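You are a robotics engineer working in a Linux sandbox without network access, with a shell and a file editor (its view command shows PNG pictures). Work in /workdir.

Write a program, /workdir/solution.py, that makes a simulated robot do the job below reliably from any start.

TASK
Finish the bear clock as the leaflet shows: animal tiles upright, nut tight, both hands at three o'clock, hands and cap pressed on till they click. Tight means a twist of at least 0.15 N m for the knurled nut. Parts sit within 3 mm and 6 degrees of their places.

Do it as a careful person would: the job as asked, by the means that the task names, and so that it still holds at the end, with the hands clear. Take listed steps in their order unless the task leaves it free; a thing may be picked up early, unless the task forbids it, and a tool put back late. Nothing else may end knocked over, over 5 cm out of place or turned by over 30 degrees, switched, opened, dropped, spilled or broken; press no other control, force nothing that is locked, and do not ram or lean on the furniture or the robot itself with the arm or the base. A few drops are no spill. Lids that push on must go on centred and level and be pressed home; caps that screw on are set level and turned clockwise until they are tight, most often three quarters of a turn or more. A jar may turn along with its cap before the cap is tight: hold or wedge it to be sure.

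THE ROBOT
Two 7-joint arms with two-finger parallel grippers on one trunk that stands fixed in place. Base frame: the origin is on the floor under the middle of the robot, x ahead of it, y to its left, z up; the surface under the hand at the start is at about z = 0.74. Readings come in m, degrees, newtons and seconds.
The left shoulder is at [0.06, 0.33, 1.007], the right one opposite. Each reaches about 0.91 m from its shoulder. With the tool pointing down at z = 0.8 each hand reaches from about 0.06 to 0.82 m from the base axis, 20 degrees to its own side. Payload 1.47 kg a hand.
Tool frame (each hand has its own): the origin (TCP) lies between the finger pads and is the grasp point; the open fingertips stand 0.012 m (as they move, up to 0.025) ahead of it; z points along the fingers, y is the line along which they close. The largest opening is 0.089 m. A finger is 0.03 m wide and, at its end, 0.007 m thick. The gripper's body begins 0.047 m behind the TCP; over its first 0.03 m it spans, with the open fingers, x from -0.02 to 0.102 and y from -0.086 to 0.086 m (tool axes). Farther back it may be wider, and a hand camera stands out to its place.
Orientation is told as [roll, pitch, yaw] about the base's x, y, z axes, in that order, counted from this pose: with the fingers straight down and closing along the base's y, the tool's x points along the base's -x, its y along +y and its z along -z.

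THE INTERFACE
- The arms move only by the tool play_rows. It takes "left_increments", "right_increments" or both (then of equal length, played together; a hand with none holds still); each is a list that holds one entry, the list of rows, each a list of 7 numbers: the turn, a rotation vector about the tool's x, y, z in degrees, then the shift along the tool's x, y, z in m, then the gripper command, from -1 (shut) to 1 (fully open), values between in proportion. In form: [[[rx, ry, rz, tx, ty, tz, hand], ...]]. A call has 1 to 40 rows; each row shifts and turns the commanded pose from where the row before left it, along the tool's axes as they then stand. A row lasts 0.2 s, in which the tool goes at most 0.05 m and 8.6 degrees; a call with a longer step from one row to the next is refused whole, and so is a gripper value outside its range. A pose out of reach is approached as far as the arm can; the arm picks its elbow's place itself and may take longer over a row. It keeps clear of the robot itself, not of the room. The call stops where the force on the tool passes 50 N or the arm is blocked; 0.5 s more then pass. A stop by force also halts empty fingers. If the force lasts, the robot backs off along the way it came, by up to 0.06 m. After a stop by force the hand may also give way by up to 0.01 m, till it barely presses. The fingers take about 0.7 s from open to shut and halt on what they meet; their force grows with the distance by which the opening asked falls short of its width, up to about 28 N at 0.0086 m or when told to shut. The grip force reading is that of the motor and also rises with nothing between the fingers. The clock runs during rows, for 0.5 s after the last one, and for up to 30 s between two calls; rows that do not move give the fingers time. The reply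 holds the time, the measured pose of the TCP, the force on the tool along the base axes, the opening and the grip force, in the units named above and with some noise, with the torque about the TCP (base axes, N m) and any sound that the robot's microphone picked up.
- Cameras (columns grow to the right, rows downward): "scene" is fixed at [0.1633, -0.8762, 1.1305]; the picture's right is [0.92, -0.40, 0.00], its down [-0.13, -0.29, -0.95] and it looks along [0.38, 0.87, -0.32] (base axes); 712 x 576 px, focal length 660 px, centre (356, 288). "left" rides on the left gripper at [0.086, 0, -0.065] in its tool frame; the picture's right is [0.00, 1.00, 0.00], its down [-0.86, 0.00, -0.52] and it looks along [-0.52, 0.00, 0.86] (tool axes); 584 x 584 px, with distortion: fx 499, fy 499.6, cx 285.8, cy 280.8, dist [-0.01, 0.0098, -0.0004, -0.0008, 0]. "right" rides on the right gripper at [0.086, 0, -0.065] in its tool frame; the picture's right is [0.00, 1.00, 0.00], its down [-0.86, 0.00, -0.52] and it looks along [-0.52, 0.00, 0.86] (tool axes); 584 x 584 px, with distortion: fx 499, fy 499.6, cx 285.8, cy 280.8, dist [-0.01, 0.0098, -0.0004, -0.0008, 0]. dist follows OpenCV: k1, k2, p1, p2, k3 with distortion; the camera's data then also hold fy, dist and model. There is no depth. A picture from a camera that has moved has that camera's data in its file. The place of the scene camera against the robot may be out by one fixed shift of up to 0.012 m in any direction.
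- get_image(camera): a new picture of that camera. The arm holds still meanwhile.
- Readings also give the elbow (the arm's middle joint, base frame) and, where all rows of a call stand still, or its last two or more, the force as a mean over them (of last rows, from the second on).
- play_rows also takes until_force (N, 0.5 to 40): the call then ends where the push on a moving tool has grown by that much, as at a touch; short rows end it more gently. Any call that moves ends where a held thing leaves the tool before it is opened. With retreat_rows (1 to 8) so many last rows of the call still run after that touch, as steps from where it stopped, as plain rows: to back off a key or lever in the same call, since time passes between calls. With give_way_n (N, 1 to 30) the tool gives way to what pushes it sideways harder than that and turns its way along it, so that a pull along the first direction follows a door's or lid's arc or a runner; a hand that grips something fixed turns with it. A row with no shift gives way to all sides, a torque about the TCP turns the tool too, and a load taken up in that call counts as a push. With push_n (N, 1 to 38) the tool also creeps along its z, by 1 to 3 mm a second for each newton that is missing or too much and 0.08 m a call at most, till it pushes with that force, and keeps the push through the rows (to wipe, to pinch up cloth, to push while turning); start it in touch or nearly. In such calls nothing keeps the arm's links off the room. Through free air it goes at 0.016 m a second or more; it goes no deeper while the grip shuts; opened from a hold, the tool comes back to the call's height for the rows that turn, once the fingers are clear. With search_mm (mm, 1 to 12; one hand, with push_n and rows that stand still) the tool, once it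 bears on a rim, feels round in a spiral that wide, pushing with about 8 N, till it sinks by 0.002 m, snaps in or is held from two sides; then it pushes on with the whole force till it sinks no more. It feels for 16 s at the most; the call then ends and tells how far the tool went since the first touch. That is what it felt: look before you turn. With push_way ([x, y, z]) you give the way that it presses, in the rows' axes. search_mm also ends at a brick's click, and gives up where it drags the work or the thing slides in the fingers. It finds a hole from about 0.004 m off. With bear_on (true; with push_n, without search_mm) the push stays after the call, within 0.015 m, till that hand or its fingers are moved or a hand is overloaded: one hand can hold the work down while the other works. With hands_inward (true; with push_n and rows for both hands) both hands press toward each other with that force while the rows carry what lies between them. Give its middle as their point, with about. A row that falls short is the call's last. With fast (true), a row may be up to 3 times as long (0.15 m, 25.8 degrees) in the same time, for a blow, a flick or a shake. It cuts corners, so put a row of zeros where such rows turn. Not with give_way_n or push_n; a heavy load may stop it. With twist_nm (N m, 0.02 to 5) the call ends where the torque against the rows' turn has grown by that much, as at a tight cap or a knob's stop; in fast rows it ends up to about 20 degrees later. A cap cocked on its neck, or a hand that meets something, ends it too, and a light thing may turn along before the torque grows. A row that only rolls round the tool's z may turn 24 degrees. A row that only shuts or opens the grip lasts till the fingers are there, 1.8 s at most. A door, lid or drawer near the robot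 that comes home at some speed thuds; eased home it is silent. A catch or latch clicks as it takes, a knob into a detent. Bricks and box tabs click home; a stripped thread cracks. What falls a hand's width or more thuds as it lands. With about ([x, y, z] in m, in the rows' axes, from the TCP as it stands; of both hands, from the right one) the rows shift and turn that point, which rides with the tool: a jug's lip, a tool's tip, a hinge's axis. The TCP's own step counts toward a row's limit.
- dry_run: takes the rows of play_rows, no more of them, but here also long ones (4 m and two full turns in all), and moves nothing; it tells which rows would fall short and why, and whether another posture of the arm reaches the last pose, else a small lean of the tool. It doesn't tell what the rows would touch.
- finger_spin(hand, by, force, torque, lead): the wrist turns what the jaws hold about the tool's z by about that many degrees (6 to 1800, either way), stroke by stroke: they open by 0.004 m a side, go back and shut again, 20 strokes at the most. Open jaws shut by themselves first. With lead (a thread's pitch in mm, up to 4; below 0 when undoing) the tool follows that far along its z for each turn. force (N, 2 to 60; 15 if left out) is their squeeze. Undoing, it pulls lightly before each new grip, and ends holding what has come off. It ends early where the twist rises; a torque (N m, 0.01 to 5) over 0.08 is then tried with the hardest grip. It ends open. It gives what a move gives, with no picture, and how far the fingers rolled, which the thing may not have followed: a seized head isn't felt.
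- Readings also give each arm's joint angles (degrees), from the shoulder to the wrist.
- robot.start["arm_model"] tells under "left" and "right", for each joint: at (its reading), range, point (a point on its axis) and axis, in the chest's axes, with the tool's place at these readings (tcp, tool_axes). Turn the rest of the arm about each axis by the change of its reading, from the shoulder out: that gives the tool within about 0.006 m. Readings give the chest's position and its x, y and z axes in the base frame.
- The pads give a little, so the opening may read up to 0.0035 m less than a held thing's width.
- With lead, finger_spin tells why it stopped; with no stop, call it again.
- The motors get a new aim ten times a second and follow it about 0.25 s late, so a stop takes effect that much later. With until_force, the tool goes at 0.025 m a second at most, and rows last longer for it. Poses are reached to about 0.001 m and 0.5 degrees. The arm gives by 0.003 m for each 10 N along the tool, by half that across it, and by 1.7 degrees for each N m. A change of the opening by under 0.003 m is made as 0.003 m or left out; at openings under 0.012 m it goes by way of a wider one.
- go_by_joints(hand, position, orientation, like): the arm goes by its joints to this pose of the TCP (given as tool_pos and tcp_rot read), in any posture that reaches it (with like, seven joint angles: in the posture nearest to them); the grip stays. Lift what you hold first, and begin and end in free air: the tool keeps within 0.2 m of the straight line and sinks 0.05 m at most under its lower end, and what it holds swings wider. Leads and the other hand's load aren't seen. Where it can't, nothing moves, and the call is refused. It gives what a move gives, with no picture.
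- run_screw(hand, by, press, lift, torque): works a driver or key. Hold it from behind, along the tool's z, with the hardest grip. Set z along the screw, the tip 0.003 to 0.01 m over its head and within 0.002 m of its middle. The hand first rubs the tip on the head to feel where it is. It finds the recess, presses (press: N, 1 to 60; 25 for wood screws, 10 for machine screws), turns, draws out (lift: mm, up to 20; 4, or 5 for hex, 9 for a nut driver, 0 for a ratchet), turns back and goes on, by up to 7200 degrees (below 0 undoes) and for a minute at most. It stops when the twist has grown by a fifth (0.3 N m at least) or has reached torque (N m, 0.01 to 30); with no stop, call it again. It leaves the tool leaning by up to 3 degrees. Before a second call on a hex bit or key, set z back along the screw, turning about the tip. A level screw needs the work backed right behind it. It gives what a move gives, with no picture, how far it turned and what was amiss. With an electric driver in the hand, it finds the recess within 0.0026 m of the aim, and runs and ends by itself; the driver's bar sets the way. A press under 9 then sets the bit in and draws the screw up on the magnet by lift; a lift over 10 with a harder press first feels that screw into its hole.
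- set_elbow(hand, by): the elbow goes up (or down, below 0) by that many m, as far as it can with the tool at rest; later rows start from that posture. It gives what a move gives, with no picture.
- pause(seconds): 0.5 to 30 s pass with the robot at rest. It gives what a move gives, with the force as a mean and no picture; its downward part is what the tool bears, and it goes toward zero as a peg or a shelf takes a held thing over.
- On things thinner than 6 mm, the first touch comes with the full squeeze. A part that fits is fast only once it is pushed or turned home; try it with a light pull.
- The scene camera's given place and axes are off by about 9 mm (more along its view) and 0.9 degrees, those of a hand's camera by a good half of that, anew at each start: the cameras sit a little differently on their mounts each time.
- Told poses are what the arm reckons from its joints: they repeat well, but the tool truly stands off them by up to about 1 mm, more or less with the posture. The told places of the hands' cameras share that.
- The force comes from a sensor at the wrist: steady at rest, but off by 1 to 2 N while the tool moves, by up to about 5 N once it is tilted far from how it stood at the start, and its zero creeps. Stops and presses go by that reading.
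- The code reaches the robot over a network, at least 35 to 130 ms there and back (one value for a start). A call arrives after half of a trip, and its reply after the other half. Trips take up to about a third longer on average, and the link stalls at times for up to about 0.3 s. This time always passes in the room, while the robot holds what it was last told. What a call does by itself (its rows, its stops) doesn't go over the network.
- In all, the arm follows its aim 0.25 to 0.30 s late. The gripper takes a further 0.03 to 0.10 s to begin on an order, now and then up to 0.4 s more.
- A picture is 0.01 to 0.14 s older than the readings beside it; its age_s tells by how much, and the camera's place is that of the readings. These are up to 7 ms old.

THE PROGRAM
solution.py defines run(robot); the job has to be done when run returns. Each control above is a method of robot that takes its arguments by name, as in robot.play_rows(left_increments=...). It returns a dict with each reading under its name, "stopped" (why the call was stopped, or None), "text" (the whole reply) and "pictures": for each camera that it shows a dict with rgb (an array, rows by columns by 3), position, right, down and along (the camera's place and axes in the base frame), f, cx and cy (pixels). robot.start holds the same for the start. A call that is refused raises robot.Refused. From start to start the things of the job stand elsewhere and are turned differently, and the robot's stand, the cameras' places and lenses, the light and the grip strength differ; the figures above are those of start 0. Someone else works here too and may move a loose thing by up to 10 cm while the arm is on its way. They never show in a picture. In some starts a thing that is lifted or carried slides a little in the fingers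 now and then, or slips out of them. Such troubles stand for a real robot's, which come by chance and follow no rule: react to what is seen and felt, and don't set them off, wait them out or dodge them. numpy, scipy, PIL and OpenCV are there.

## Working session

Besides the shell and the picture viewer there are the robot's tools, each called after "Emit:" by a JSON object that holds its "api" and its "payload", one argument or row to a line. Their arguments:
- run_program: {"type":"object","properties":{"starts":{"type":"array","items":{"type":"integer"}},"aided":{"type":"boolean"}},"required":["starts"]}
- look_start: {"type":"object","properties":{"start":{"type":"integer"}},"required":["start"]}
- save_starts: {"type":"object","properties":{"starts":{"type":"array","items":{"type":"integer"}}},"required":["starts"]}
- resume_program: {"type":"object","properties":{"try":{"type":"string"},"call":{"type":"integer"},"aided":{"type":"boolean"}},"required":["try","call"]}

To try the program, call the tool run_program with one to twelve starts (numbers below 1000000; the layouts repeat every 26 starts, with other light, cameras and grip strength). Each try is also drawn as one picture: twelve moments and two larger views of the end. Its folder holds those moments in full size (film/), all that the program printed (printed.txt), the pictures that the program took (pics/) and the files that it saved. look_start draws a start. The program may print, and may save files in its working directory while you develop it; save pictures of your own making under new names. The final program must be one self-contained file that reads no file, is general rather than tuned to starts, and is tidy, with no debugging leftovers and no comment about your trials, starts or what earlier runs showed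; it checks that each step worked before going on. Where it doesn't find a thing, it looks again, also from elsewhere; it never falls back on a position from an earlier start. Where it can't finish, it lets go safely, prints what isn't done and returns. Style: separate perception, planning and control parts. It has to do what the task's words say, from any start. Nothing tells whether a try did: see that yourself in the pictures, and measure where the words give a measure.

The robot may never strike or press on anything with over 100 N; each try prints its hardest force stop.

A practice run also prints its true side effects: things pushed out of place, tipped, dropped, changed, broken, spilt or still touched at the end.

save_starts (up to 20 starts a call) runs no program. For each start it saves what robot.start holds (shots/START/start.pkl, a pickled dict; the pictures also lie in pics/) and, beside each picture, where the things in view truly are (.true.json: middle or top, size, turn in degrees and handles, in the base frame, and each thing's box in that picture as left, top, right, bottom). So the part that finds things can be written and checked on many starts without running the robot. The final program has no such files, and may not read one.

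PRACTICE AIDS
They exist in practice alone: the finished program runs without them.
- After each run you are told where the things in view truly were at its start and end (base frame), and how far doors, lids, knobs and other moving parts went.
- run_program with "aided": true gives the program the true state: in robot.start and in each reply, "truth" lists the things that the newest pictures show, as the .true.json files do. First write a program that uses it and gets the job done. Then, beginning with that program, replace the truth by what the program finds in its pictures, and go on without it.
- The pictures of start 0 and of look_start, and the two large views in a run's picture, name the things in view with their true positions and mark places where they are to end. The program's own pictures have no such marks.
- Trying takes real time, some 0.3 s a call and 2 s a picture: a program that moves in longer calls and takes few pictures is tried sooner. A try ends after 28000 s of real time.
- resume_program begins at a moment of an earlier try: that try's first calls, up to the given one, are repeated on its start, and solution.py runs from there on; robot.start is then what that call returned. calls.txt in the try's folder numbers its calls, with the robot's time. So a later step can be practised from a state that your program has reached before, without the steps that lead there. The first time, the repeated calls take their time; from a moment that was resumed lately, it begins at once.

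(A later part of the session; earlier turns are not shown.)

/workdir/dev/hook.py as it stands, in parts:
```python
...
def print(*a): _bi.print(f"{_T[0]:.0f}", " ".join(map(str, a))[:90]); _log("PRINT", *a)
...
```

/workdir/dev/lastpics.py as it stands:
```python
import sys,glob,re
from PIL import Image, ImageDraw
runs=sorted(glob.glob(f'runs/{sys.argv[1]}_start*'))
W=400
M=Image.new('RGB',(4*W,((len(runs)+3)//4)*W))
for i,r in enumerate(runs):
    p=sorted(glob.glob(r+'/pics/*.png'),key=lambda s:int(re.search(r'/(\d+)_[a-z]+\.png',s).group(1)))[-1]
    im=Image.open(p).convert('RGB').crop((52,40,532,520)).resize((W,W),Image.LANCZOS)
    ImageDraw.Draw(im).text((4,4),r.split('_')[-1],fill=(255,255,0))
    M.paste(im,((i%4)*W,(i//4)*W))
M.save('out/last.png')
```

View /workdir/out/last.png

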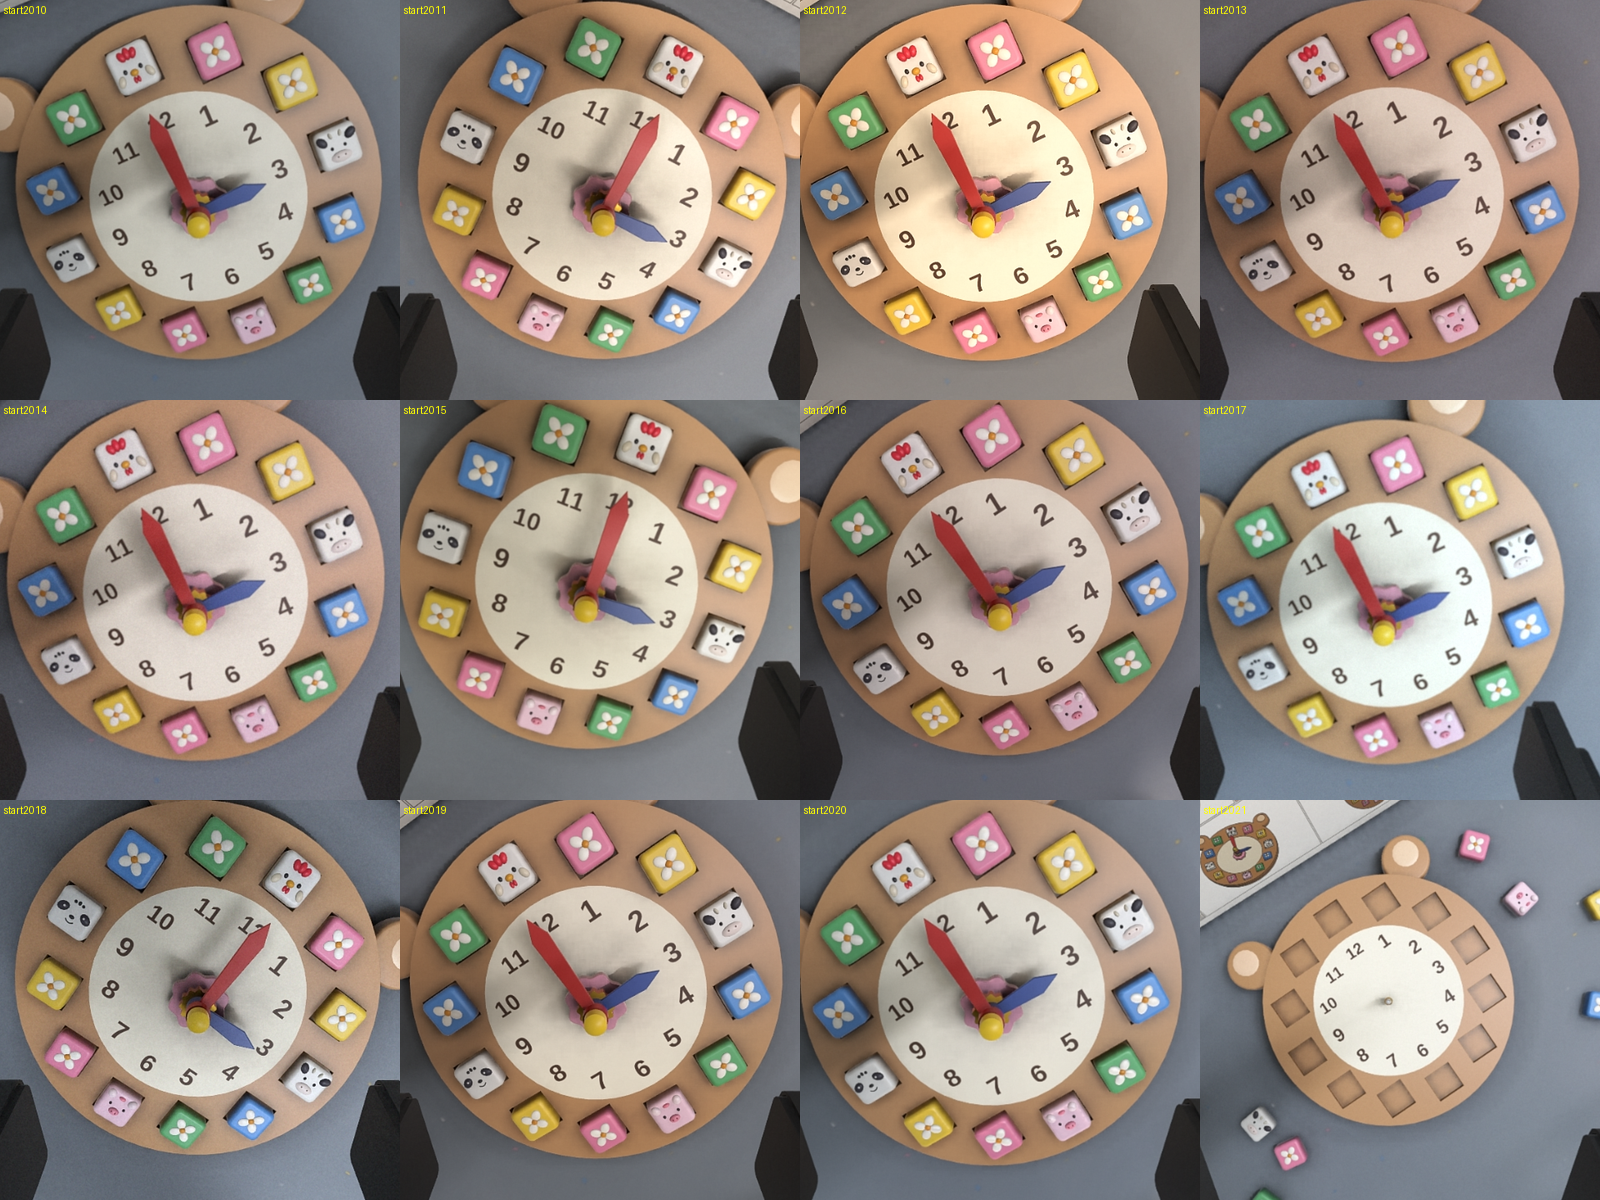

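Emit:
{"api": "run_program", "payload": {
  "starts": [2021,2022,2023,2024,2025,2026,2027,2028,2029,2030,2031,2032]
}}

```text
start 2021: the program ran to its end; ended at 829 s after 405 calls; force stops 0; side effects: none; picture: runs/045_start2021/film.png
truly, at the start (base frame, m): cow hour tile middle [0.651, 0.107, 0.747], turned -174.0 degrees; flower tile middle [0.545, -0.283, 0.747], turned -45.0 degrees; flower tile middle [0.603, 0.096, 0.747], turned -99.0 degrees; hen hour tile middle [0.535, -0.36, 0.747], turned 50.0 degrees; flower tile middle [0.787, 0.176, 0.747], turned -92.0 degrees; piglet hour tile middle [0.693, -0.276, 0.747], turned 101.0 degrees; flower tile middle [0.571, 0.156, 0.747], turned -72.0 degrees; flower tile middle [0.638, -0.349, 0.747], turned 86.0 degrees; panda hour tile middle [0.718, 0.176, 0.747], turned -139.0 degrees; flower tile middle [0.771, -0.266, 0.747], turned -49.0 degrees; flower tile middle [0.91, 0.206, 0.747], turned -148.0 degrees; flower tile middle [0.845, -0.332, 0.747], turned -68.0 degrees; rosette middle [0.506, 0.201, 0.744], turned -64.0 degrees; knurled nut middle [0.712, 0.325, 0.746], turned -134.0 degrees; short clock hand middle [0.481, -0.429, 0.745], turned -10.0 degrees; long clock hand middle [0.666, -0.477, 0.745], turned -40.0 degrees
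truly, at the end (base frame, m): cow hour tile middle [0.683, -0.196, 0.772], turned -90.0 degrees; flower tile middle [0.631, -0.183, 0.772], turned 0.0 degrees; flower tile middle [0.592, -0.039, 0.772], turned -90.0 degrees; hen hour tile middle [0.788, -0.092, 0.772], turned -90.0 degrees; flower tile middle [0.63, 0.0, 0.772], turned -90.0 degrees; piglet hour tile middle [0.578, -0.091, 0.772], turned -90.0 degrees; flower tile middle [0.591, -0.144, 0.772], turned -90.0 degrees; flower tile middle [0.735, -0.183, 0.772], turned 90.0 degrees; panda hour tile middle [0.683, 0.013, 0.772], turned -90.0 degrees; flower tile middle [0.774, -0.144, 0.772], turned 0.0 degrees; flower tile middle [0.735, 0.0, 0.772], turned -180.0 degrees; flower tile middle [0.774, -0.039, 0.772], turned -90.0 degrees; rosette middle [0.683, -0.092, 0.774], turned -90.0 degrees; knurled nut middle [0.683, -0.092, 0.785], turned 130.0 degrees; short clock hand middle [0.683, -0.113, 0.797], turned -90.0 degrees; long clock hand middle [0.716, -0.092, 0.808], turned -90.0 degrees
piglet tile: it has slid in the fingers
The clock is finished.

start 2022: the program ran to its end; ended at 595 s after 295 calls; force stops 0; side effects: none; picture: runs/045_start2022/film.png
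truly, at the start (base frame, m): cow hour tile middle [0.425, 0.11, 0.747], turned 0.0 degrees; flower tile middle [0.501, -0.223, 0.747], turned 76.0 degrees; flower tile middle [0.661, 0.247, 0.747], turned 128.0 degrees; hen hour tile middle [0.468, -0.317, 0.747], turned 84.0 degrees; flower tile middle [0.705, 0.134, 0.747], turned -106.0 degrees; piglet hour tile middle [0.561, -0.285, 0.747], turned -90.0 degrees; flower tile middle [0.681, 0.189, 0.747], turned 94.0 degrees; flower tile middle [0.589, -0.223, 0.747], turned -71.0 degrees; panda hour tile middle [0.746, 0.206, 0.747], turned 160.0 degrees; flower tile middle [0.69, -0.244, 0.747], turned 40.0 degrees; flower tile middle [0.827, 0.225, 0.747], turned 63.0 degrees; flower tile middle [0.682, -0.322, 0.747], turned 19.0 degrees; rosette middle [0.571, 0.252, 0.744], turned -7.0 degrees; knurled nut middle [0.538, 0.324, 0.746], turned 60.0 degrees; short clock hand middle [0.521, -0.386, 0.745], turned -7.0 degrees; long clock hand middle [0.65, -0.372, 0.745], turned -85.0 degrees
truly, at the end (base frame, m): cow hour tile middle [0.634, -0.146, 0.772], turned -89.0 degrees; flower tile middle [0.581, -0.131, 0.772], turned 90.0 degrees; flower tile middle [0.542, 0.012, 0.772], turned 90.0 degrees; hen hour tile middle [0.739, -0.04, 0.772], turned -90.0 degrees; flower tile middle [0.581, 0.05, 0.772], turned -90.0 degrees; piglet hour tile middle [0.528, -0.041, 0.772], turned -90.0 degrees; flower tile middle [0.725, 0.012, 0.772], turned 90.0 degrees; flower tile middle [0.686, -0.131, 0.772], turned -90.0 degrees; panda hour tile middle [0.633, 0.064, 0.772], turned -90.0 degrees; flower tile middle [0.725, -0.094, 0.772], turned 90.0 degrees; flower tile middle [0.686, 0.051, 0.772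], turned 0.0 degrees; flower tile middle [0.542, -0.092, 0.772], turned 90.0 degrees; rosette middle [0.634, -0.04, 0.774], turned -45.0 degrees; knurled nut middle [0.633, -0.041, 0.785], turned 8.0 degrees; short clock hand middle [0.633, -0.062, 0.797], turned -91.0 degrees; long clock hand middle [0.666, -0.04, 0.808], turned -90.0 degrees
piglet tile: it no longer lies as it did
The clock is finished.

start 2023: the program ran to its end; ended at 598 s after 298 calls; force stops 0; side effects: none; picture: runs/045_start2023/film.png
truly, at the start (base frame, m): cow hour tile middle [0.459, 0.129, 0.747], turned -62.0 degrees; flower tile middle [0.54, -0.194, 0.747], turned 142.0 degrees; flower tile middle [0.507, 0.235, 0.747], turned 61.0 degrees; hen hour tile middle [0.534, -0.257, 0.747], turned 144.0 degrees; flower tile middle [0.561, 0.213, 0.747], turned -80.0 degrees; piglet hour tile middle [0.628, -0.17, 0.747], turned 121.0 degrees; flower tile middle [0.623, 0.264, 0.747], turned 62.0 degrees; flower tile middle [0.596, -0.226, 0.747], turned -96.0 degrees; panda hour tile middle [0.711, 0.229, 0.747], turned -105.0 degrees; flower tile middle [0.755, -0.16, 0.747], turned -70.0 degrees; flower tile middle [0.593, 0.321, 0.747], turned 83.0 degrees; flower tile middle [0.778, -0.279, 0.747], turned -106.0 degrees; rosette middle [0.81, 0.239, 0.744], turned -40.0 degrees; knurled nut middle [0.491, 0.423, 0.746], turned -140.0 degrees; short clock hand middle [0.435, -0.288, 0.745], turned -37.0 degrees; long clock hand middle [0.566, -0.337, 0.745], turned 70.0 degrees
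truly, at the end (base frame, m): cow hour tile middle [0.633, -0.097, 0.772], turned -90.0 degrees; flower tile middle [0.581, -0.083, 0.772], turned -180.0 degrees; flower tile middle [0.542, 0.061, 0.772], turned 0.0 degrees; hen hour tile middle [0.738, 0.009, 0.772], turned -90.0 degrees; flower tile middle [0.581, 0.099, 0.772], turned -90.0 degrees; piglet hour tile middle [0.528, 0.008, 0.772], turned -90.0 degrees; flower tile middle [0.542, -0.044, 0.772], turned 0.0 degrees; flower tile middle [0.686, -0.083, 0.772], turned -90.0 degrees; panda hour tile middle [0.633, 0.113, 0.772], turned -90.0 degrees; flower tile middle [0.723, -0.044, 0.772], turned -90.0 degrees; flower tile middle [0.685, 0.1, 0.772], turned 90.0 degrees; flower tile middle [0.724, 0.061, 0.772], turned -90.0 degrees; rosette middle [0.632, 0.008, 0.774], turned -45.0 degrees; knurled nut middle [0.633, 0.008, 0.785], turned 160.0 degrees; short clock hand middle [0.633, -0.013, 0.797], turned -90.0 degrees; long clock hand middle [0.666, 0.009, 0.808], turned -89.0 degrees
The clock is finished.

start 2024: the program ran to its end; ended at 654 s after 318 calls; force stops 0; side effects: none; picture: runs/045_start2024/film.png
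truly, at the start (base frame, m): cow hour tile middle [0.489, 0.168, 0.747], turned -111.0 degrees; flower tile middle [0.464, -0.123, 0.747], turned 129.0 degrees; flower tile middle [0.561, 0.207, 0.747], turned 166.0 degrees; hen hour tile middle [0.583, -0.165, 0.747], turned 71.0 degrees; flower tile middle [0.702, 0.176, 0.747], turned -104.0 degrees; piglet hour tile middle [0.616, -0.223, 0.747], turned -93.0 degrees; flower tile middle [0.566, 0.268, 0.747], turned 126.0 degrees; flower tile middle [0.673, -0.22, 0.747], turned -118.0 degrees; panda hour tile middle [0.769, 0.21, 0.747], turned 45.0 degrees; flower tile middle [0.785, -0.173, 0.747], turned 22.0 degrees; flower tile middle [0.656, 0.279, 0.747], turned 126.0 degrees; flower tile middle [0.785, -0.289, 0.747], turned 169.0 degrees; rosette middle [0.708, 0.392, 0.744], turned -45.0 degrees; knurled nut middle [0.627, 0.373, 0.746], turned 79.0 degrees; short clock hand middle [0.435, -0.259, 0.745], turned 67.0 degrees; long clock hand middle [0.665, -0.392, 0.745], turned 152.0 degrees
truly, at the end (base frame, m): cow hour tile middle [0.683, -0.096, 0.772], turned -90.0 degrees; flower tile middle [0.631, -0.082, 0.772], turned 90.0 degrees; flower tile middle [0.592, 0.061, 0.772], turned 180.0 degrees; hen hour tile middle [0.788, 0.008, 0.772], turned -90.0 degrees; flower tile middle [0.631, 0.1, 0.772], turned -90.0 degrees; piglet hour tile middle [0.578, 0.008, 0.772], turned -90.0 degrees; flower tile middle [0.592, -0.044, 0.772], turned 90.0 degrees; flower tile middle [0.736, -0.083, 0.772], turned -90.0 degrees; panda hour tile middle [0.684, 0.113, 0.772], turned -90.0 degrees; flower tile middle [0.774, -0.044, 0.772], turned 0.0 degrees; flower tile middle [0.736, 0.1,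 0.772], turned 89.0 degrees; flower tile middle [0.774, 0.061, 0.772], turned 90.0 degrees; rosette middle [0.683, 0.008, 0.774], turned -90.0 degrees; knurled nut middle [0.683, 0.009, 0.785], turned 36.0 degrees; short clock hand middle [0.683, -0.012, 0.797], turned -90.0 degrees; long clock hand middle [0.716, 0.008, 0.808], turned -90.0 degrees
The clock is finished.

start 2025: the program ran to its end; ended at 883 s after 396 calls; force stops 0; side effects: none; picture: runs/045_start2025/film.png
truly, at the start (base frame, m): cow hour tile middle [0.57, 0.123, 0.747], turned -85.0 degrees; flower tile middle [0.566, -0.213, 0.747], turned -170.0 degrees; flower tile middle [0.529, 0.203, 0.747], turned 134.0 degrees; hen hour tile middle [0.462, -0.334, 0.747], turned -176.0 degrees; flower tile middle [0.804, 0.153, 0.747], turned -88.0 degrees; piglet hour tile middle [0.654, -0.254, 0.747], turned -82.0 degrees; flower tile middle [0.634, 0.158, 0.747], turned -108.0 degrees; flower tile middle [0.586, -0.339, 0.747], turned 6.0 degrees; panda hour tile middle [0.738, 0.147, 0.747], turned -60.0 degrees; flower tile middle [0.74, -0.261, 0.747], turned 109.0 degrees; flower tile middle [0.766, 0.251, 0.747], turned -131.0 degrees; flower tile middle [0.802, -0.315, 0.747], turned 26.0 degrees; rosette middle [0.672, 0.287, 0.744], turned -58.0 degrees; knurled nut middle [0.832, 0.383, 0.746], turned 109.0 degrees; short clock hand middle [0.579, -0.451, 0.745], turned 34.0 degrees; long clock hand middle [0.667, -0.449, 0.745], turned -6.0 degrees
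truly, at the end (base frame, m): flower tile middle [0.592, 0.011, 0.772], turned 90.0 degrees; hen hour tile middle [0.788, -0.041, 0.772], turned -90.0 degrees; flower tile middle [0.63, 0.049, 0.772], turned -90.0 degrees; piglet hour tile middle [0.578, -0.042, 0.772], turned -90.0 degrees; flower tile middle [0.736, -0.133, 0.772], turned 1.0 degrees; panda hour tile middle [0.683, 0.063, 0.772], turned -90.0 degrees; flower tile middle [0.774, -0.094, 0.772], turned -180.0 degrees; flower tile middle [0.735, 0.049, 0.772], turned 180.0 degrees; flower tile middle [0.774, 0.01, 0.772], turned 90.0 degrees; rosette middle [0.683, -0.042, 0.774], turned -90.0 degrees; knurled nut middle [0.683, -0.042, 0.785], turned -26.0 degrees; short clock hand middle [0.683, -0.063, 0.797], turned -89.0 degrees; long clock hand middle [0.716, -0.041, 0.808], turned -89.0 degrees; centre cap middle [0.683, -0.042, 0.819], turned -7.0 degrees
The clock is finished.

start 2026: the program ran to its end; ended at 638 s after 307 calls; force stops 0; side effects: none; picture: runs/045_start2026/film.png
truly, at the start (base frame, m): cow hour tile middle [0.388, 0.024, 0.747], turned -144.0 degrees; flower tile middle [0.433, -0.26, 0.747], turned -89.0 degrees; flower tile middle [0.514, 0.102, 0.747], turned -68.0 degrees; hen hour tile middle [0.563, -0.294, 0.747], turned 179.0 degrees; flower tile middle [0.627, 0.078, 0.747], turned -58.0 degrees; piglet hour tile middle [0.608, -0.273, 0.747], turned 177.0 degrees; flower tile middle [0.582, 0.209, 0.747], turned 152.0 degrees; flower tile middle [0.504, -0.275, 0.747], turned -15.0 degrees; panda hour tile middle [0.636, 0.154, 0.747], turned 18.0 degrees; flower tile middle [0.718, -0.301, 0.747], turned 80.0 degrees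; flower tile middle [0.728, 0.116, 0.747], turned -6.0 degrees; flower tile middle [0.664, -0.301, 0.747], turned 114.0 degrees; rosette middle [0.429, 0.239, 0.744], turned 48.0 degrees; knurled nut middle [0.507, 0.226, 0.746], turned -84.0 degrees; short clock hand middle [0.623, -0.431, 0.745], turned -95.0 degrees; long clock hand middle [0.714, -0.443, 0.745], turned 145.0 degrees
truly, at the end (base frame, m): cow hour tile middle [0.583, -0.197, 0.772], turned -90.0 degrees; flower tile middle [0.531, -0.182, 0.772], turned -90.0 degrees; flower tile middle [0.493, -0.039, 0.772], turned -90.0 degrees; hen hour tile middle [0.688, -0.091, 0.772], turned -90.0 degrees; flower tile middle [0.531, 0.0, 0.772], turned -90.0 degrees; piglet hour tile middle [0.478, -0.091, 0.772], turned -90.0 degrees; flower tile middle [0.674, -0.039, 0.772], turned 90.0 degrees; flower tile middle [0.635, -0.182, 0.772], turned 0.0 degrees; panda hour tile middle [0.583, 0.013, 0.772], turned -90.0 degrees; flower tile middle [0.674, -0.144, 0.772], turned 90.0 degrees; flower tile middle [0.636, 0.0, 0.772], turned 0.0 degrees; flower tile middle [0.492, -0.144, 0.772], turned -180.0 degrees; rosette middle [0.583, -0.092, 0.774], turned 45.0 degrees; knurled nut middle [0.583, -0.091, 0.785], turned -141.0 degrees; short clock hand middle [0.583, -0.112, 0.797], turned -90.0 degrees; long clock hand middle [0.616, -0.09, 0.808], turned -88.0 degrees
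piglet tile: it no longer lies as it did
The clock is finished.

start 2027: the program ran to its end; ended at 657 s after 311 calls; force stops 0; side effects: none; picture: runs/045_start2027/film.png
truly, at the start (base frame, m): cow hour tile middle [0.533, 0.205, 0.747], turned -102.0 degrees; flower tile middle [0.516, -0.077, 0.747], turned -91.0 degrees; flower tile middle [0.566, 0.308, 0.747], turned -127.0 degrees; hen hour tile middle [0.514, -0.193, 0.747], turned -81.0 degrees; flower tile middle [0.702, 0.214, 0.747], turned 121.0 degrees; piglet hour tile middle [0.619, -0.218, 0.747], turned 64.0 degrees; flower tile middle [0.626, 0.217, 0.747], turned -88.0 degrees; flower tile middle [0.657, -0.297, 0.747], turned 83.0 degrees; panda hour tile middle [0.768, 0.21, 0.747], turned -44.0 degrees; flower tile middle [0.689, -0.165, 0.747], turned 94.0 degrees; flower tile middle [0.849, 0.306, 0.747], turned 53.0 degrees; flower tile middle [0.774, -0.176, 0.747], turned 163.0 degrees; rosette middle [0.77, 0.338, 0.744], turned -79.0 degrees; knurled nut middle [0.647, 0.435, 0.746], turned -1.0 degrees; short clock hand middle [0.514, -0.266, 0.745], turned -99.0 degrees; long clock hand middle [0.763, -0.294, 0.745], turned -7.0 degrees
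truly, at the end (base frame, m): cow hour tile middle [0.682, -0.096, 0.772], turned -90.0 degrees; flower tile middle [0.629, -0.082, 0.772], turned -90.0 degrees; flower tile middle [0.591, 0.061, 0.772], turned 180.0 degrees; hen hour tile middle [0.787, 0.008, 0.772], turned -90.0 degrees; flower tile middle [0.63, 0.099, 0.772], turned 90.0 degrees; piglet hour tile middle [0.578, 0.009, 0.772], turned -90.0 degrees; flower tile middle [0.591, -0.043, 0.772], turned -90.0 degrees; flower tile middle [0.734, -0.082, 0.772], turned 90.0 degrees; panda hour tile middle [0.682, 0.113, 0.772], turned -90.0 degrees; flower tile middle [0.773, -0.044, 0.772], turned -180.0 degrees; flower tile middle [0.735, 0.099, 0.772], turned 0.0 degrees; flower tile middle [0.773, 0.061, 0.772], turned -180.0 degrees; rosette middle [0.682, 0.008, 0.774], turned -90.0 degrees; knurled nut middle [0.682, 0.008, 0.785], turned -56.0 degrees; short clock hand middle [0.681, -0.013, 0.797], turned -92.0 degrees; long clock hand middle [0.715, 0.009, 0.808], turned -89.0 degrees
yellow flower tile: the fingers closed to 0 mm
The clock is finished.

start 2028: the program ran to its end; ended at 702 s after 341 calls; force stops 0; side effects: none; picture: runs/045_start2028/film.png
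truly, at the start (base frame, m): cow hour tile middle [0.575, 0.173, 0.747], turned -2.0 degrees; flower tile middle [0.457, -0.069, 0.747], turned -120.0 degrees; flower tile middle [0.442, 0.177, 0.747], turned -118.0 degrees; hen hour tile middle [0.509, -0.258, 0.747], turned -179.0 degrees; flower tile middle [0.508, 0.255, 0.747], turned -86.0 degrees; piglet hour tile middle [0.565, -0.209, 0.747], turned -86.0 degrees; flower tile middle [0.643, 0.35, 0.747], turned -49.0 degrees; flower tile middle [0.622, -0.205, 0.747], turned 162.0 degrees; panda hour tile middle [0.712, 0.205, 0.747], turned -118.0 degrees; flower tile middle [0.681, -0.184, 0.747], turned -75.0 degrees; flower tile middle [0.631, 0.239, 0.747], turned -101.0 degrees; flower tile middle [0.79, -0.303, 0.747], turned -151.0 degrees; rosette middle [0.409, 0.305, 0.744], turned 23.0 degrees; knurled nut middle [0.694, 0.402, 0.746], turned -102.0 degrees; short clock hand middle [0.547, -0.392, 0.745], turned 119.0 degrees; long clock hand middle [0.568, -0.333, 0.745], turned 83.0 degrees
truly, at the end (base frame, m): cow hour tile middle [0.633, -0.097, 0.772], turned -90.0 degrees; flower tile middle [0.581, -0.083, 0.772], turned -90.0 degrees; flower tile middle [0.542, 0.061, 0.772], turned -90.0 degrees; hen hour tile middle [0.738, 0.008, 0.772], turned -90.0 degrees; flower tile middle [0.581, 0.099, 0.772], turned -90.0 degrees; piglet hour tile middle [0.528, 0.008, 0.772], turned -90.0 degrees; flower tile middle [0.541, -0.044, 0.772], turned -90.0 degrees; flower tile middle [0.686, -0.082, 0.772], turned -180.0 degrees; panda hour tile middle [0.633, 0.114, 0.772], turned -90.0 degrees; flower tile middle [0.723, -0.044, 0.772], turned -90.0 degrees; flower tile middle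 [0.685, 0.1, 0.772], turned -90.0 degrees; flower tile middle [0.724, 0.061, 0.772], turned -89.0 degrees; rosette middle [0.633, 0.008, 0.774], turned 0.0 degrees; knurled nut middle [0.633, 0.008, 0.785], turned -175.0 degrees; short clock hand middle [0.633, -0.013, 0.797], turned -90.0 degrees; long clock hand middle [0.666, 0.008, 0.808], turned -90.0 degrees
The clock is finished.

start 2029: the program ran to its end; ended at 599 s after 293 calls; force stops 0; side effects: none; picture: runs/045_start2029/film.png
truly, at the start (base frame, m): cow hour tile middle [0.484, 0.317, 0.747], turned 32.0 degrees; flower tile middle [0.628, -0.138, 0.747], turned -176.0 degrees; flower tile middle [0.569, 0.423, 0.747], turned 0.0 degrees; hen hour tile middle [0.389, -0.123, 0.747], turned -176.0 degrees; flower tile middle [0.557, 0.324, 0.747], turned 7.0 degrees; piglet hour tile middle [0.49, -0.1, 0.747], turned 71.0 degrees; flower tile middle [0.637, 0.409, 0.747], turned -84.0 degrees; flower tile middle [0.546, -0.154, 0.747], turned -57.0 degrees; panda hour tile middle [0.647, 0.353, 0.747], turned 52.0 degrees; flower tile middle [0.703, -0.077, 0.747], turned 158.0 degrees; flower tile middle [0.735, 0.308, 0.747], turned 139.0 degrees; flower tile middle [0.684, -0.173, 0.747], turned -143.0 degrees; rosette middle [0.407, 0.417, 0.744], turned 46.0 degrees; knurled nut middle [0.49, 0.57, 0.746], turned 7.0 degrees; short clock hand middle [0.564, -0.249, 0.745], turned 50.0 degrees; long clock hand middle [0.635, -0.333, 0.745], turned -166.0 degrees
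truly, at the end (base frame, m): cow hour tile middle [0.582, 0.003, 0.772], turned -90.0 degrees; flower tile middle [0.53, 0.018, 0.772], turned -180.0 degrees; flower tile middle [0.492, 0.161, 0.772], turned 0.0 degrees; hen hour tile middle [0.688, 0.108, 0.772], turned -90.0 degrees; flower tile middle [0.53, 0.2, 0.772], turned 0.0 degrees; piglet hour tile middle [0.478, 0.109, 0.772], turned -90.0 degrees; flower tile middle [0.674, 0.161, 0.772], turned -90.0 degrees; flower tile middle [0.635, 0.017, 0.772], turned 0.0 degrees; panda hour tile middle [0.582, 0.213, 0.772], turned -90.0 degrees; flower tile middle [0.673, 0.056, 0.772], turned 180.0 degrees; flower tile middle [0.635, 0.199, 0.772], turned 90.0 degrees; flower tile middle [0.491, 0.056, 0.772], turned -90.0 degrees; rosette middle [0.582, 0.109, 0.774], turned 0.0 degrees; knurled nut middle [0.582, 0.108, 0.785], turned -85.0 degrees; short clock hand middle [0.582, 0.087, 0.797], turned -90.0 degrees; long clock hand middle [0.615, 0.109, 0.808], turned -90.0 degrees
rosette: the fingers closed to 0 mm
The clock is finished.

start 2030: the program ran to its end; ended at 662 s after 335 calls; force stops 0; side effects: none; picture: runs/045_start2030/film.png
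truly, at the start (base frame, m): cow hour tile middle [0.529, 0.294, 0.747], turned 18.0 degrees; flower tile middle [0.444, -0.19, 0.747], turned 18.0 degrees; flower tile middle [0.442, 0.325, 0.747], turned 88.0 degrees; hen hour tile middle [0.566, -0.139, 0.747], turned -123.0 degrees; flower tile middle [0.73, 0.313, 0.747], turned -104.0 degrees; piglet hour tile middle [0.633, -0.119, 0.747], turned -75.0 degrees; flower tile middle [0.565, -0.219, 0.747], turned 68.0 degrees; panda hour tile middle [0.6, 0.269, 0.747], turned 132.0 degrees; flower tile middle [0.698, -0.12, 0.747], turned -117.0 degrees; flower tile middle [0.659, 0.314, 0.747], turned -100.0 degrees; flower tile middle [0.666, -0.22, 0.747], turned -122.0 degrees; rosette middle [0.641, 0.395, 0.744], turned 48.0 degrees; knurled nut middle [0.679, 0.482, 0.746], turned -145.0 degrees; short clock hand middle [0.489, -0.261, 0.745], turned -137.0 degrees; long clock hand middle [0.828, -0.255, 0.745], turned -55.0 degrees; centre cap middle [0.807, 0.425, 0.746], turned 63.0 degrees
truly, at the end (base frame, m): cow hour tile middle [0.631, -0.046, 0.772], turned -90.0 degrees; flower tile middle [0.579, -0.033, 0.772], turned 0.0 degrees; flower tile middle [0.541, 0.111, 0.772], turned 90.0 degrees; hen hour tile middle [0.736, 0.059, 0.772], turned -90.0 degrees; flower tile middle [0.579, 0.15, 0.772], turned -90.0 degrees; piglet hour tile middle [0.526, 0.059, 0.772], turned -90.0 degrees; flower tile middle [0.723, 0.111, 0.772], turned 0.0 degrees; flower tile middle [0.683, -0.032, 0.772], turned 90.0 degrees; panda hour tile middle [0.631, 0.164, 0.772], turned -90.0 degrees; flower tile middle [0.722, 0.006, 0.772], turned -90.0 degrees; flower tile middle [0.684, 0.15, 0.772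], turned -90.0 degrees; flower tile middle [0.54, 0.007, 0.772], turned -90.0 degrees; rosette middle [0.632, 0.058, 0.774], turned -45.0 degrees; knurled nut middle [0.631, 0.059, 0.785], turned 158.0 degrees; short clock hand middle [0.631, 0.038, 0.797], turned -90.0 degrees; long clock hand middle [0.664, 0.059, 0.808], turned -89.0 degrees
rosette: it slipped out of the fingers
The clock is finished.

start 2031: the program ran to its end; ended at 621 s after 296 calls; force stops 0; side effects: none; picture: runs/045_start2031/film.png
truly, at the start (base frame, m): cow hour tile middle [0.502, 0.13, 0.747], turned -157.0 degrees; flower tile middle [0.503, -0.276, 0.747], turned 141.0 degrees; flower tile middle [0.372, 0.091, 0.747], turned 180.0 degrees; hen hour tile middle [0.575, -0.352, 0.747], turned 163.0 degrees; flower tile middle [0.668, 0.137, 0.747], turned -8.0 degrees; piglet hour tile middle [0.644, -0.217, 0.747], turned -172.0 degrees; flower tile middle [0.564, 0.136, 0.747], turned -153.0 degrees; flower tile middle [0.621, -0.288, 0.747], turned -79.0 degrees; panda hour tile middle [0.728, 0.172, 0.747], turned 101.0 degrees; flower tile middle [0.804, -0.242, 0.747], turned -41.0 degrees; flower tile middle [0.762, 0.253, 0.747], turned -67.0 degrees; flower tile middle [0.709, -0.249, 0.747], turned -97.0 degrees; rosette middle [0.627, 0.398, 0.744], turned -64.0 degrees; knurled nut middle [0.579, 0.269, 0.746], turned 91.0 degrees; short clock hand middle [0.437, -0.374, 0.745], turned -61.0 degrees; long clock hand middle [0.678, -0.486, 0.745], turned 156.0 degrees
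truly, at the end (base frame, m): cow hour tile middle [0.633, -0.146, 0.772], turned -90.0 degrees; flower tile middle [0.581, -0.131, 0.772], turned -180.0 degrees; flower tile middle [0.542, 0.012, 0.772], turned 180.0 degrees; hen hour tile middle [0.738, -0.041, 0.772], turned -90.0 degrees; flower tile middle [0.581, 0.05, 0.772], turned 0.0 degrees; piglet hour tile middle [0.528, -0.041, 0.772], turned -90.0 degrees; flower tile middle [0.543, -0.093, 0.772], turned 180.0 degrees; flower tile middle [0.686, -0.131, 0.772], turned -90.0 degrees; panda hour tile middle [0.634, 0.064, 0.772], turned -90.0 degrees; flower tile middle [0.725, -0.093, 0.772], turned 0.0 degrees; flower tile middle [0.686, 0.05, 0.772], turned -90.0 degrees; flower tile middle [0.724, 0.011, 0.772], turned -90.0 degrees; rosette middle [0.633, -0.041, 0.774], turned -90.0 degrees; knurled nut middle [0.633, -0.041, 0.785], turned 34.0 degrees; short clock hand middle [0.633, -0.062, 0.797], turned -90.0 degrees; long clock hand middle [0.666, -0.041, 0.808], turned -90.0 degrees
The clock is finished.

start 2032: the program ran to its end; ended at 609 s after 309 calls; force stops 0; side effects: none; picture: runs/045_start2032/film.png
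truly, at the start (base frame, m): cow hour tile middle [0.494, 0.197, 0.747], turned 29.0 degrees; flower tile middle [0.468, 0.006, 0.747], turned 80.0 degrees; flower tile middle [0.564, 0.308, 0.747], turned -80.0 degrees; hen hour tile middle [0.463, -0.097, 0.747], turned 112.0 degrees; flower tile middle [0.63, 0.29, 0.747], turned 69.0 degrees; piglet hour tile middle [0.646, -0.084, 0.747], turned -80.0 degrees; flower tile middle [0.639, 0.387, 0.747], turned 86.0 degrees; flower tile middle [0.575, -0.13, 0.747], turned -14.0 degrees; panda hour tile middle [0.756, 0.331, 0.747], turned -67.0 degrees; flower tile middle [0.841, -0.117, 0.747], turned -7.0 degrees; flower tile middle [0.838, 0.462, 0.747], turned 67.0 degrees; flower tile middle [0.717, -0.128, 0.747], turned -92.0 degrees; rosette middle [0.823, 0.304, 0.744], turned -73.0 degrees; knurled nut middle [0.77, 0.386, 0.746], turned -155.0 degrees; short clock hand middle [0.531, -0.175, 0.745], turned -9.0 degrees; long clock hand middle [0.745, -0.284, 0.745], turned -161.0 degrees
truly, at the end (base frame, m): cow hour tile middle [0.683, 0.003, 0.772], turned -90.0 degrees; flower tile middle [0.63, 0.017, 0.772], turned 90.0 degrees; flower tile middle [0.592, 0.16, 0.772], turned -91.0 degrees; hen hour tile middle [0.787, 0.108, 0.772], turned -90.0 degrees; flower tile middle [0.631, 0.199, 0.772], turned 90.0 degrees; piglet hour tile middle [0.578, 0.108, 0.772], turned -89.0 degrees; flower tile middle [0.774, 0.16, 0.772], turned 90.0 degrees; flower tile middle [0.736, 0.016, 0.772], turned 0.0 degrees; panda hour tile middle [0.683, 0.213, 0.772], turned -90.0 degrees; flower tile middle [0.773, 0.055, 0.772], turned 0.0 degrees; flower tile middle [0.736, 0.199, 0.772], turned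 0.0 degrees; flower tile middle [0.592, 0.055, 0.772], turned -90.0 degrees; rosette middle [0.683, 0.108, 0.774], turned -90.0 degrees; knurled nut middle [0.683, 0.108, 0.785], turned 155.0 degrees; short clock hand middle [0.683, 0.087, 0.797], turned -90.0 degrees; long clock hand middle [0.716, 0.108, 0.808], turned -90.0 degrees
green flower tile: the fingers closed to 0 mm
The clock is finished.
```

```bash
cd /workdir && grep finger_spin runs/035_start1027/calls.txt runs/036_start1037/calls.txt; python dev/lastpics.py 045; cat > solution.py <<'E'
def run(robot):
    s = robot.start
    print("before:", s["stopped"], s.get("fingers rolled"))
    hand = "left" if s["left_tool_pos"][2] < s["right_tool_pos"][2] else "right"
    r = robot.finger_spin(hand=hand, by=120, force=15, torque=0.15, lead=1.25)
    print("again at 0.15 N m:", r["stopped"], r.get("fingers rolled"), r[hand + "_width"])
E
```

```text
runs/035_start1027/calls.txt:80 209.6 s finger_spin
runs/035_start1027/calls.txt:81 285.3 s finger_spin
runs/036_start1037/calls.txt:95 223.2 s finger_spin
runs/036_start1037/calls.txt:96 283.5 s finger_spin
runs/036_start1037/calls.txt:97 318.3 s finger_spin
```

View /workdir/out/last.png

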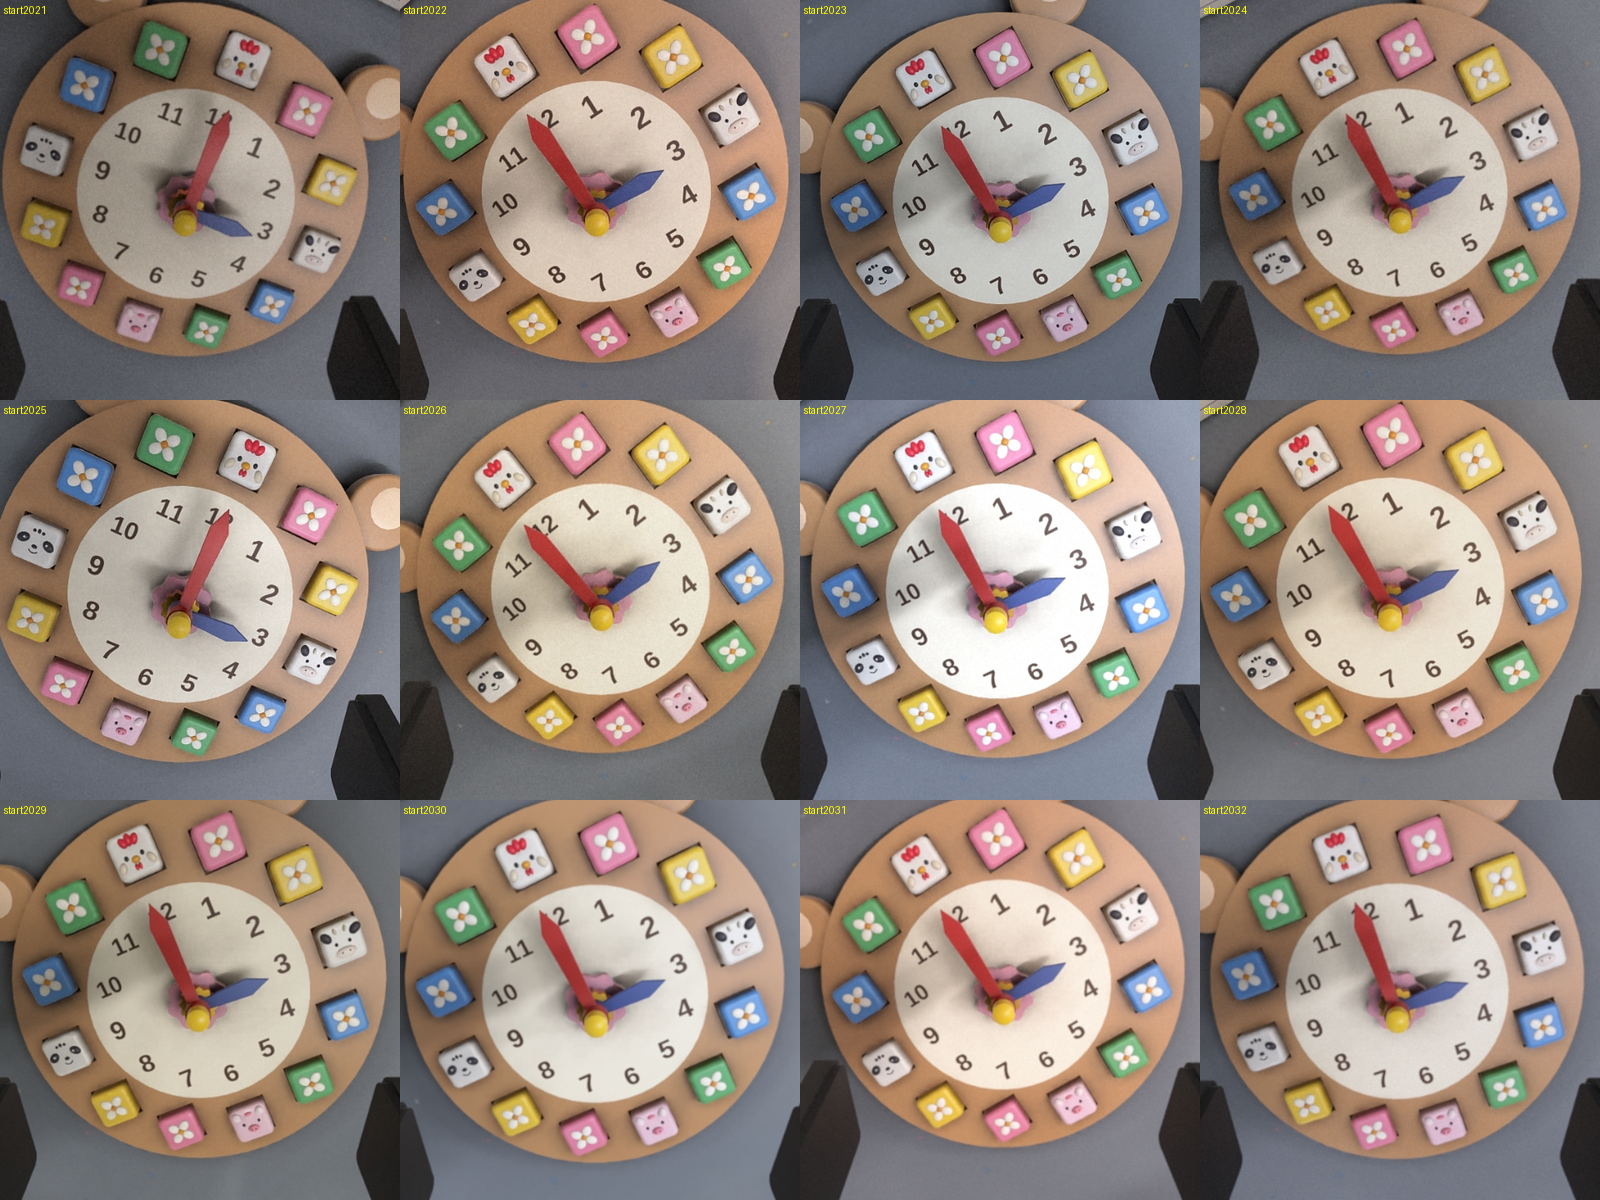

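Emit:
{"api": "resume_program", "payload": {
  "try": "035_start1027",
  "call": 81
}}

```text
start 1027: the program ran to its end; ended at 297 s after 1 calls; force stops 0; side effects: none; picture: runs/046_start1027/film.png
truly, at the start (base frame, m): cow hour tile middle [0.598, 0.085, 0.747], turned 148.0 degrees; flower tile middle [0.554, -0.258, 0.747], turned 89.0 degrees; flower tile middle [0.508, 0.138, 0.747], turned -44.0 degrees; hen hour tile middle [0.616, -0.321, 0.747], turned -57.0 degrees; flower tile middle [0.725, 0.077, 0.747], turned -83.0 degrees; piglet hour tile middle [0.761, -0.276, 0.747], turned -97.0 degrees; flower tile middle [0.598, 0.186, 0.747], turned -142.0 degrees; flower tile middle [0.553, -0.394, 0.747], turned -108.0 degrees; panda hour tile middle [0.672, 0.143, 0.747], turned -96.0 degrees; flower tile middle [0.814, -0.267, 0.747], turned 117.0 degrees; flower tile middle [0.703, 0.234, 0.747], turned -158.0 degrees; flower tile middle [0.789, -0.373, 0.747], turned -104.0 degrees; rosette middle [0.509, 0.259, 0.744], turned -154.0 degrees; knurled nut middle [0.692, 0.366, 0.746], turned 87.0 degrees; short clock hand middle [0.705, -0.375, 0.745], turned -155.0 degrees; long clock hand middle [0.634, -0.447, 0.745], turned 136.0 degrees
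truly, at the end (base frame, m): cow hour tile middle [0.598, 0.085, 0.747], turned 148.0 degrees; flower tile middle [0.554, -0.258, 0.747], turned 89.0 degrees; flower tile middle [0.508, 0.138, 0.747], turned -44.0 degrees; hen hour tile middle [0.616, -0.321, 0.747], turned -57.0 degrees; flower tile middle [0.725, 0.077, 0.747], turned -83.0 degrees; piglet hour tile middle [0.761, -0.276, 0.747], turned -97.0 degrees; flower tile middle [0.598, 0.186, 0.747], turned -142.0 degrees; flower tile middle [0.553, -0.394, 0.747], turned -108.0 degrees; panda hour tile middle [0.672, 0.143, 0.747], turned -96.0 degrees; flower tile middle [0.814, -0.267, 0.747], turned 117.0 degrees; flower tile middle [0.703, 0.234, 0.747], turned -158.0 degrees; flower tile middle [0.789, -0.373, 0.747], turned -104.0 degrees; rosette middle [0.683, -0.092, 0.774], turned -180.0 degrees; knurled nut middle [0.683, -0.092, 0.785], turned 4.0 degrees; short clock hand middle [0.705, -0.375, 0.745], turned -155.0 degrees; long clock hand middle [0.634, -0.447, 0.745], turned 136.0 degrees
before: the twist at the wrist rose to the torque asked for 1044.0
again at 0.15 N m: the twist at the wrist rose to the torque asked for 1.0 0.0352
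```

Emit:
{"api": "resume_program", "payload": {
  "try": "036_start1037",
  "call": 97
}}

```text
start 1037: the program ran to its end; ended at 330 s after 1 calls; force stops 0; side effects: none; picture: runs/047_start1037/film.png
truly, at the start (base frame, m): cow hour tile middle [0.57, 0.123, 0.747], turned -85.0 degrees; flower tile middle [0.566, -0.213, 0.747], turned -170.0 degrees; flower tile middle [0.529, 0.203, 0.747], turned 134.0 degrees; hen hour tile middle [0.461, -0.335, 0.747], turned -176.0 degrees; flower tile middle [0.804, 0.153, 0.747], turned -88.0 degrees; piglet hour tile middle [0.654, -0.254, 0.747], turned -82.0 degrees; flower tile middle [0.634, 0.158, 0.747], turned -108.0 degrees; flower tile middle [0.586, -0.339, 0.747], turned 6.0 degrees; panda hour tile middle [0.738, 0.147, 0.747], turned -60.0 degrees; flower tile middle [0.74, -0.261, 0.747], turned 109.0 degrees; flower tile middle [0.766, 0.251, 0.747], turned -131.0 degrees; flower tile middle [0.802, -0.315, 0.747], turned 26.0 degrees; rosette middle [0.672, 0.286, 0.744], turned -58.0 degrees; knurled nut middle [0.832, 0.382, 0.746], turned 109.0 degrees; short clock hand middle [0.579, -0.451, 0.745], turned 34.0 degrees; long clock hand middle [0.667, -0.449, 0.745], turned -6.0 degrees
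truly, at the end (base frame, m): cow hour tile middle [0.57, 0.123, 0.747], turned -85.0 degrees; flower tile middle [0.566, -0.213, 0.747], turned -170.0 degrees; flower tile middle [0.529, 0.203, 0.747], turned 134.0 degrees; hen hour tile middle [0.461, -0.335, 0.747], turned -176.0 degrees; piglet hour tile middle [0.654, -0.254, 0.747], turned -82.0 degrees; flower tile middle [0.634, 0.158, 0.747], turned -108.0 degrees; flower tile middle [0.586, -0.339, 0.747], turned 6.0 degrees; panda hour tile middle [0.738, 0.147, 0.747], turned -60.0 degrees; flower tile middle [0.74, -0.261, 0.747], turned 109.0 degrees; flower tile middle [0.766, 0.251, 0.747], turned -131.0 degrees; flower tile middle [0.802, -0.315, 0.747], turned 26.0 degrees; rosette middle [0.683, -0.043, 0.774], turned -91.0 degrees; knurled nut middle [0.683, -0.042, 0.785], turned 8.0 degrees; short clock hand middle [0.579, -0.451, 0.745], turned 34.0 degrees; long clock hand middle [0.667, -0.449, 0.745], turned -6.0 degrees; centre cap middle [0.872, 0.231, 0.746], turned 9.0 degrees
before: the twist at the wrist rose to the torque asked for 244.0
again at 0.15 N m: the twist at the wrist rose to the torque asked for 1.0 0.0352
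```

```bash
cd /workdir && cp dev/final_4.py solution.py && md5sum solution.py runs/045_start2032/solution.py
```

```text
a4f1d55d3a41e335bc20b52b776ec58d  solution.py
a4f1d55d3a41e335bc20b52b776ec58d  runs/045_start2032/solution.py
```

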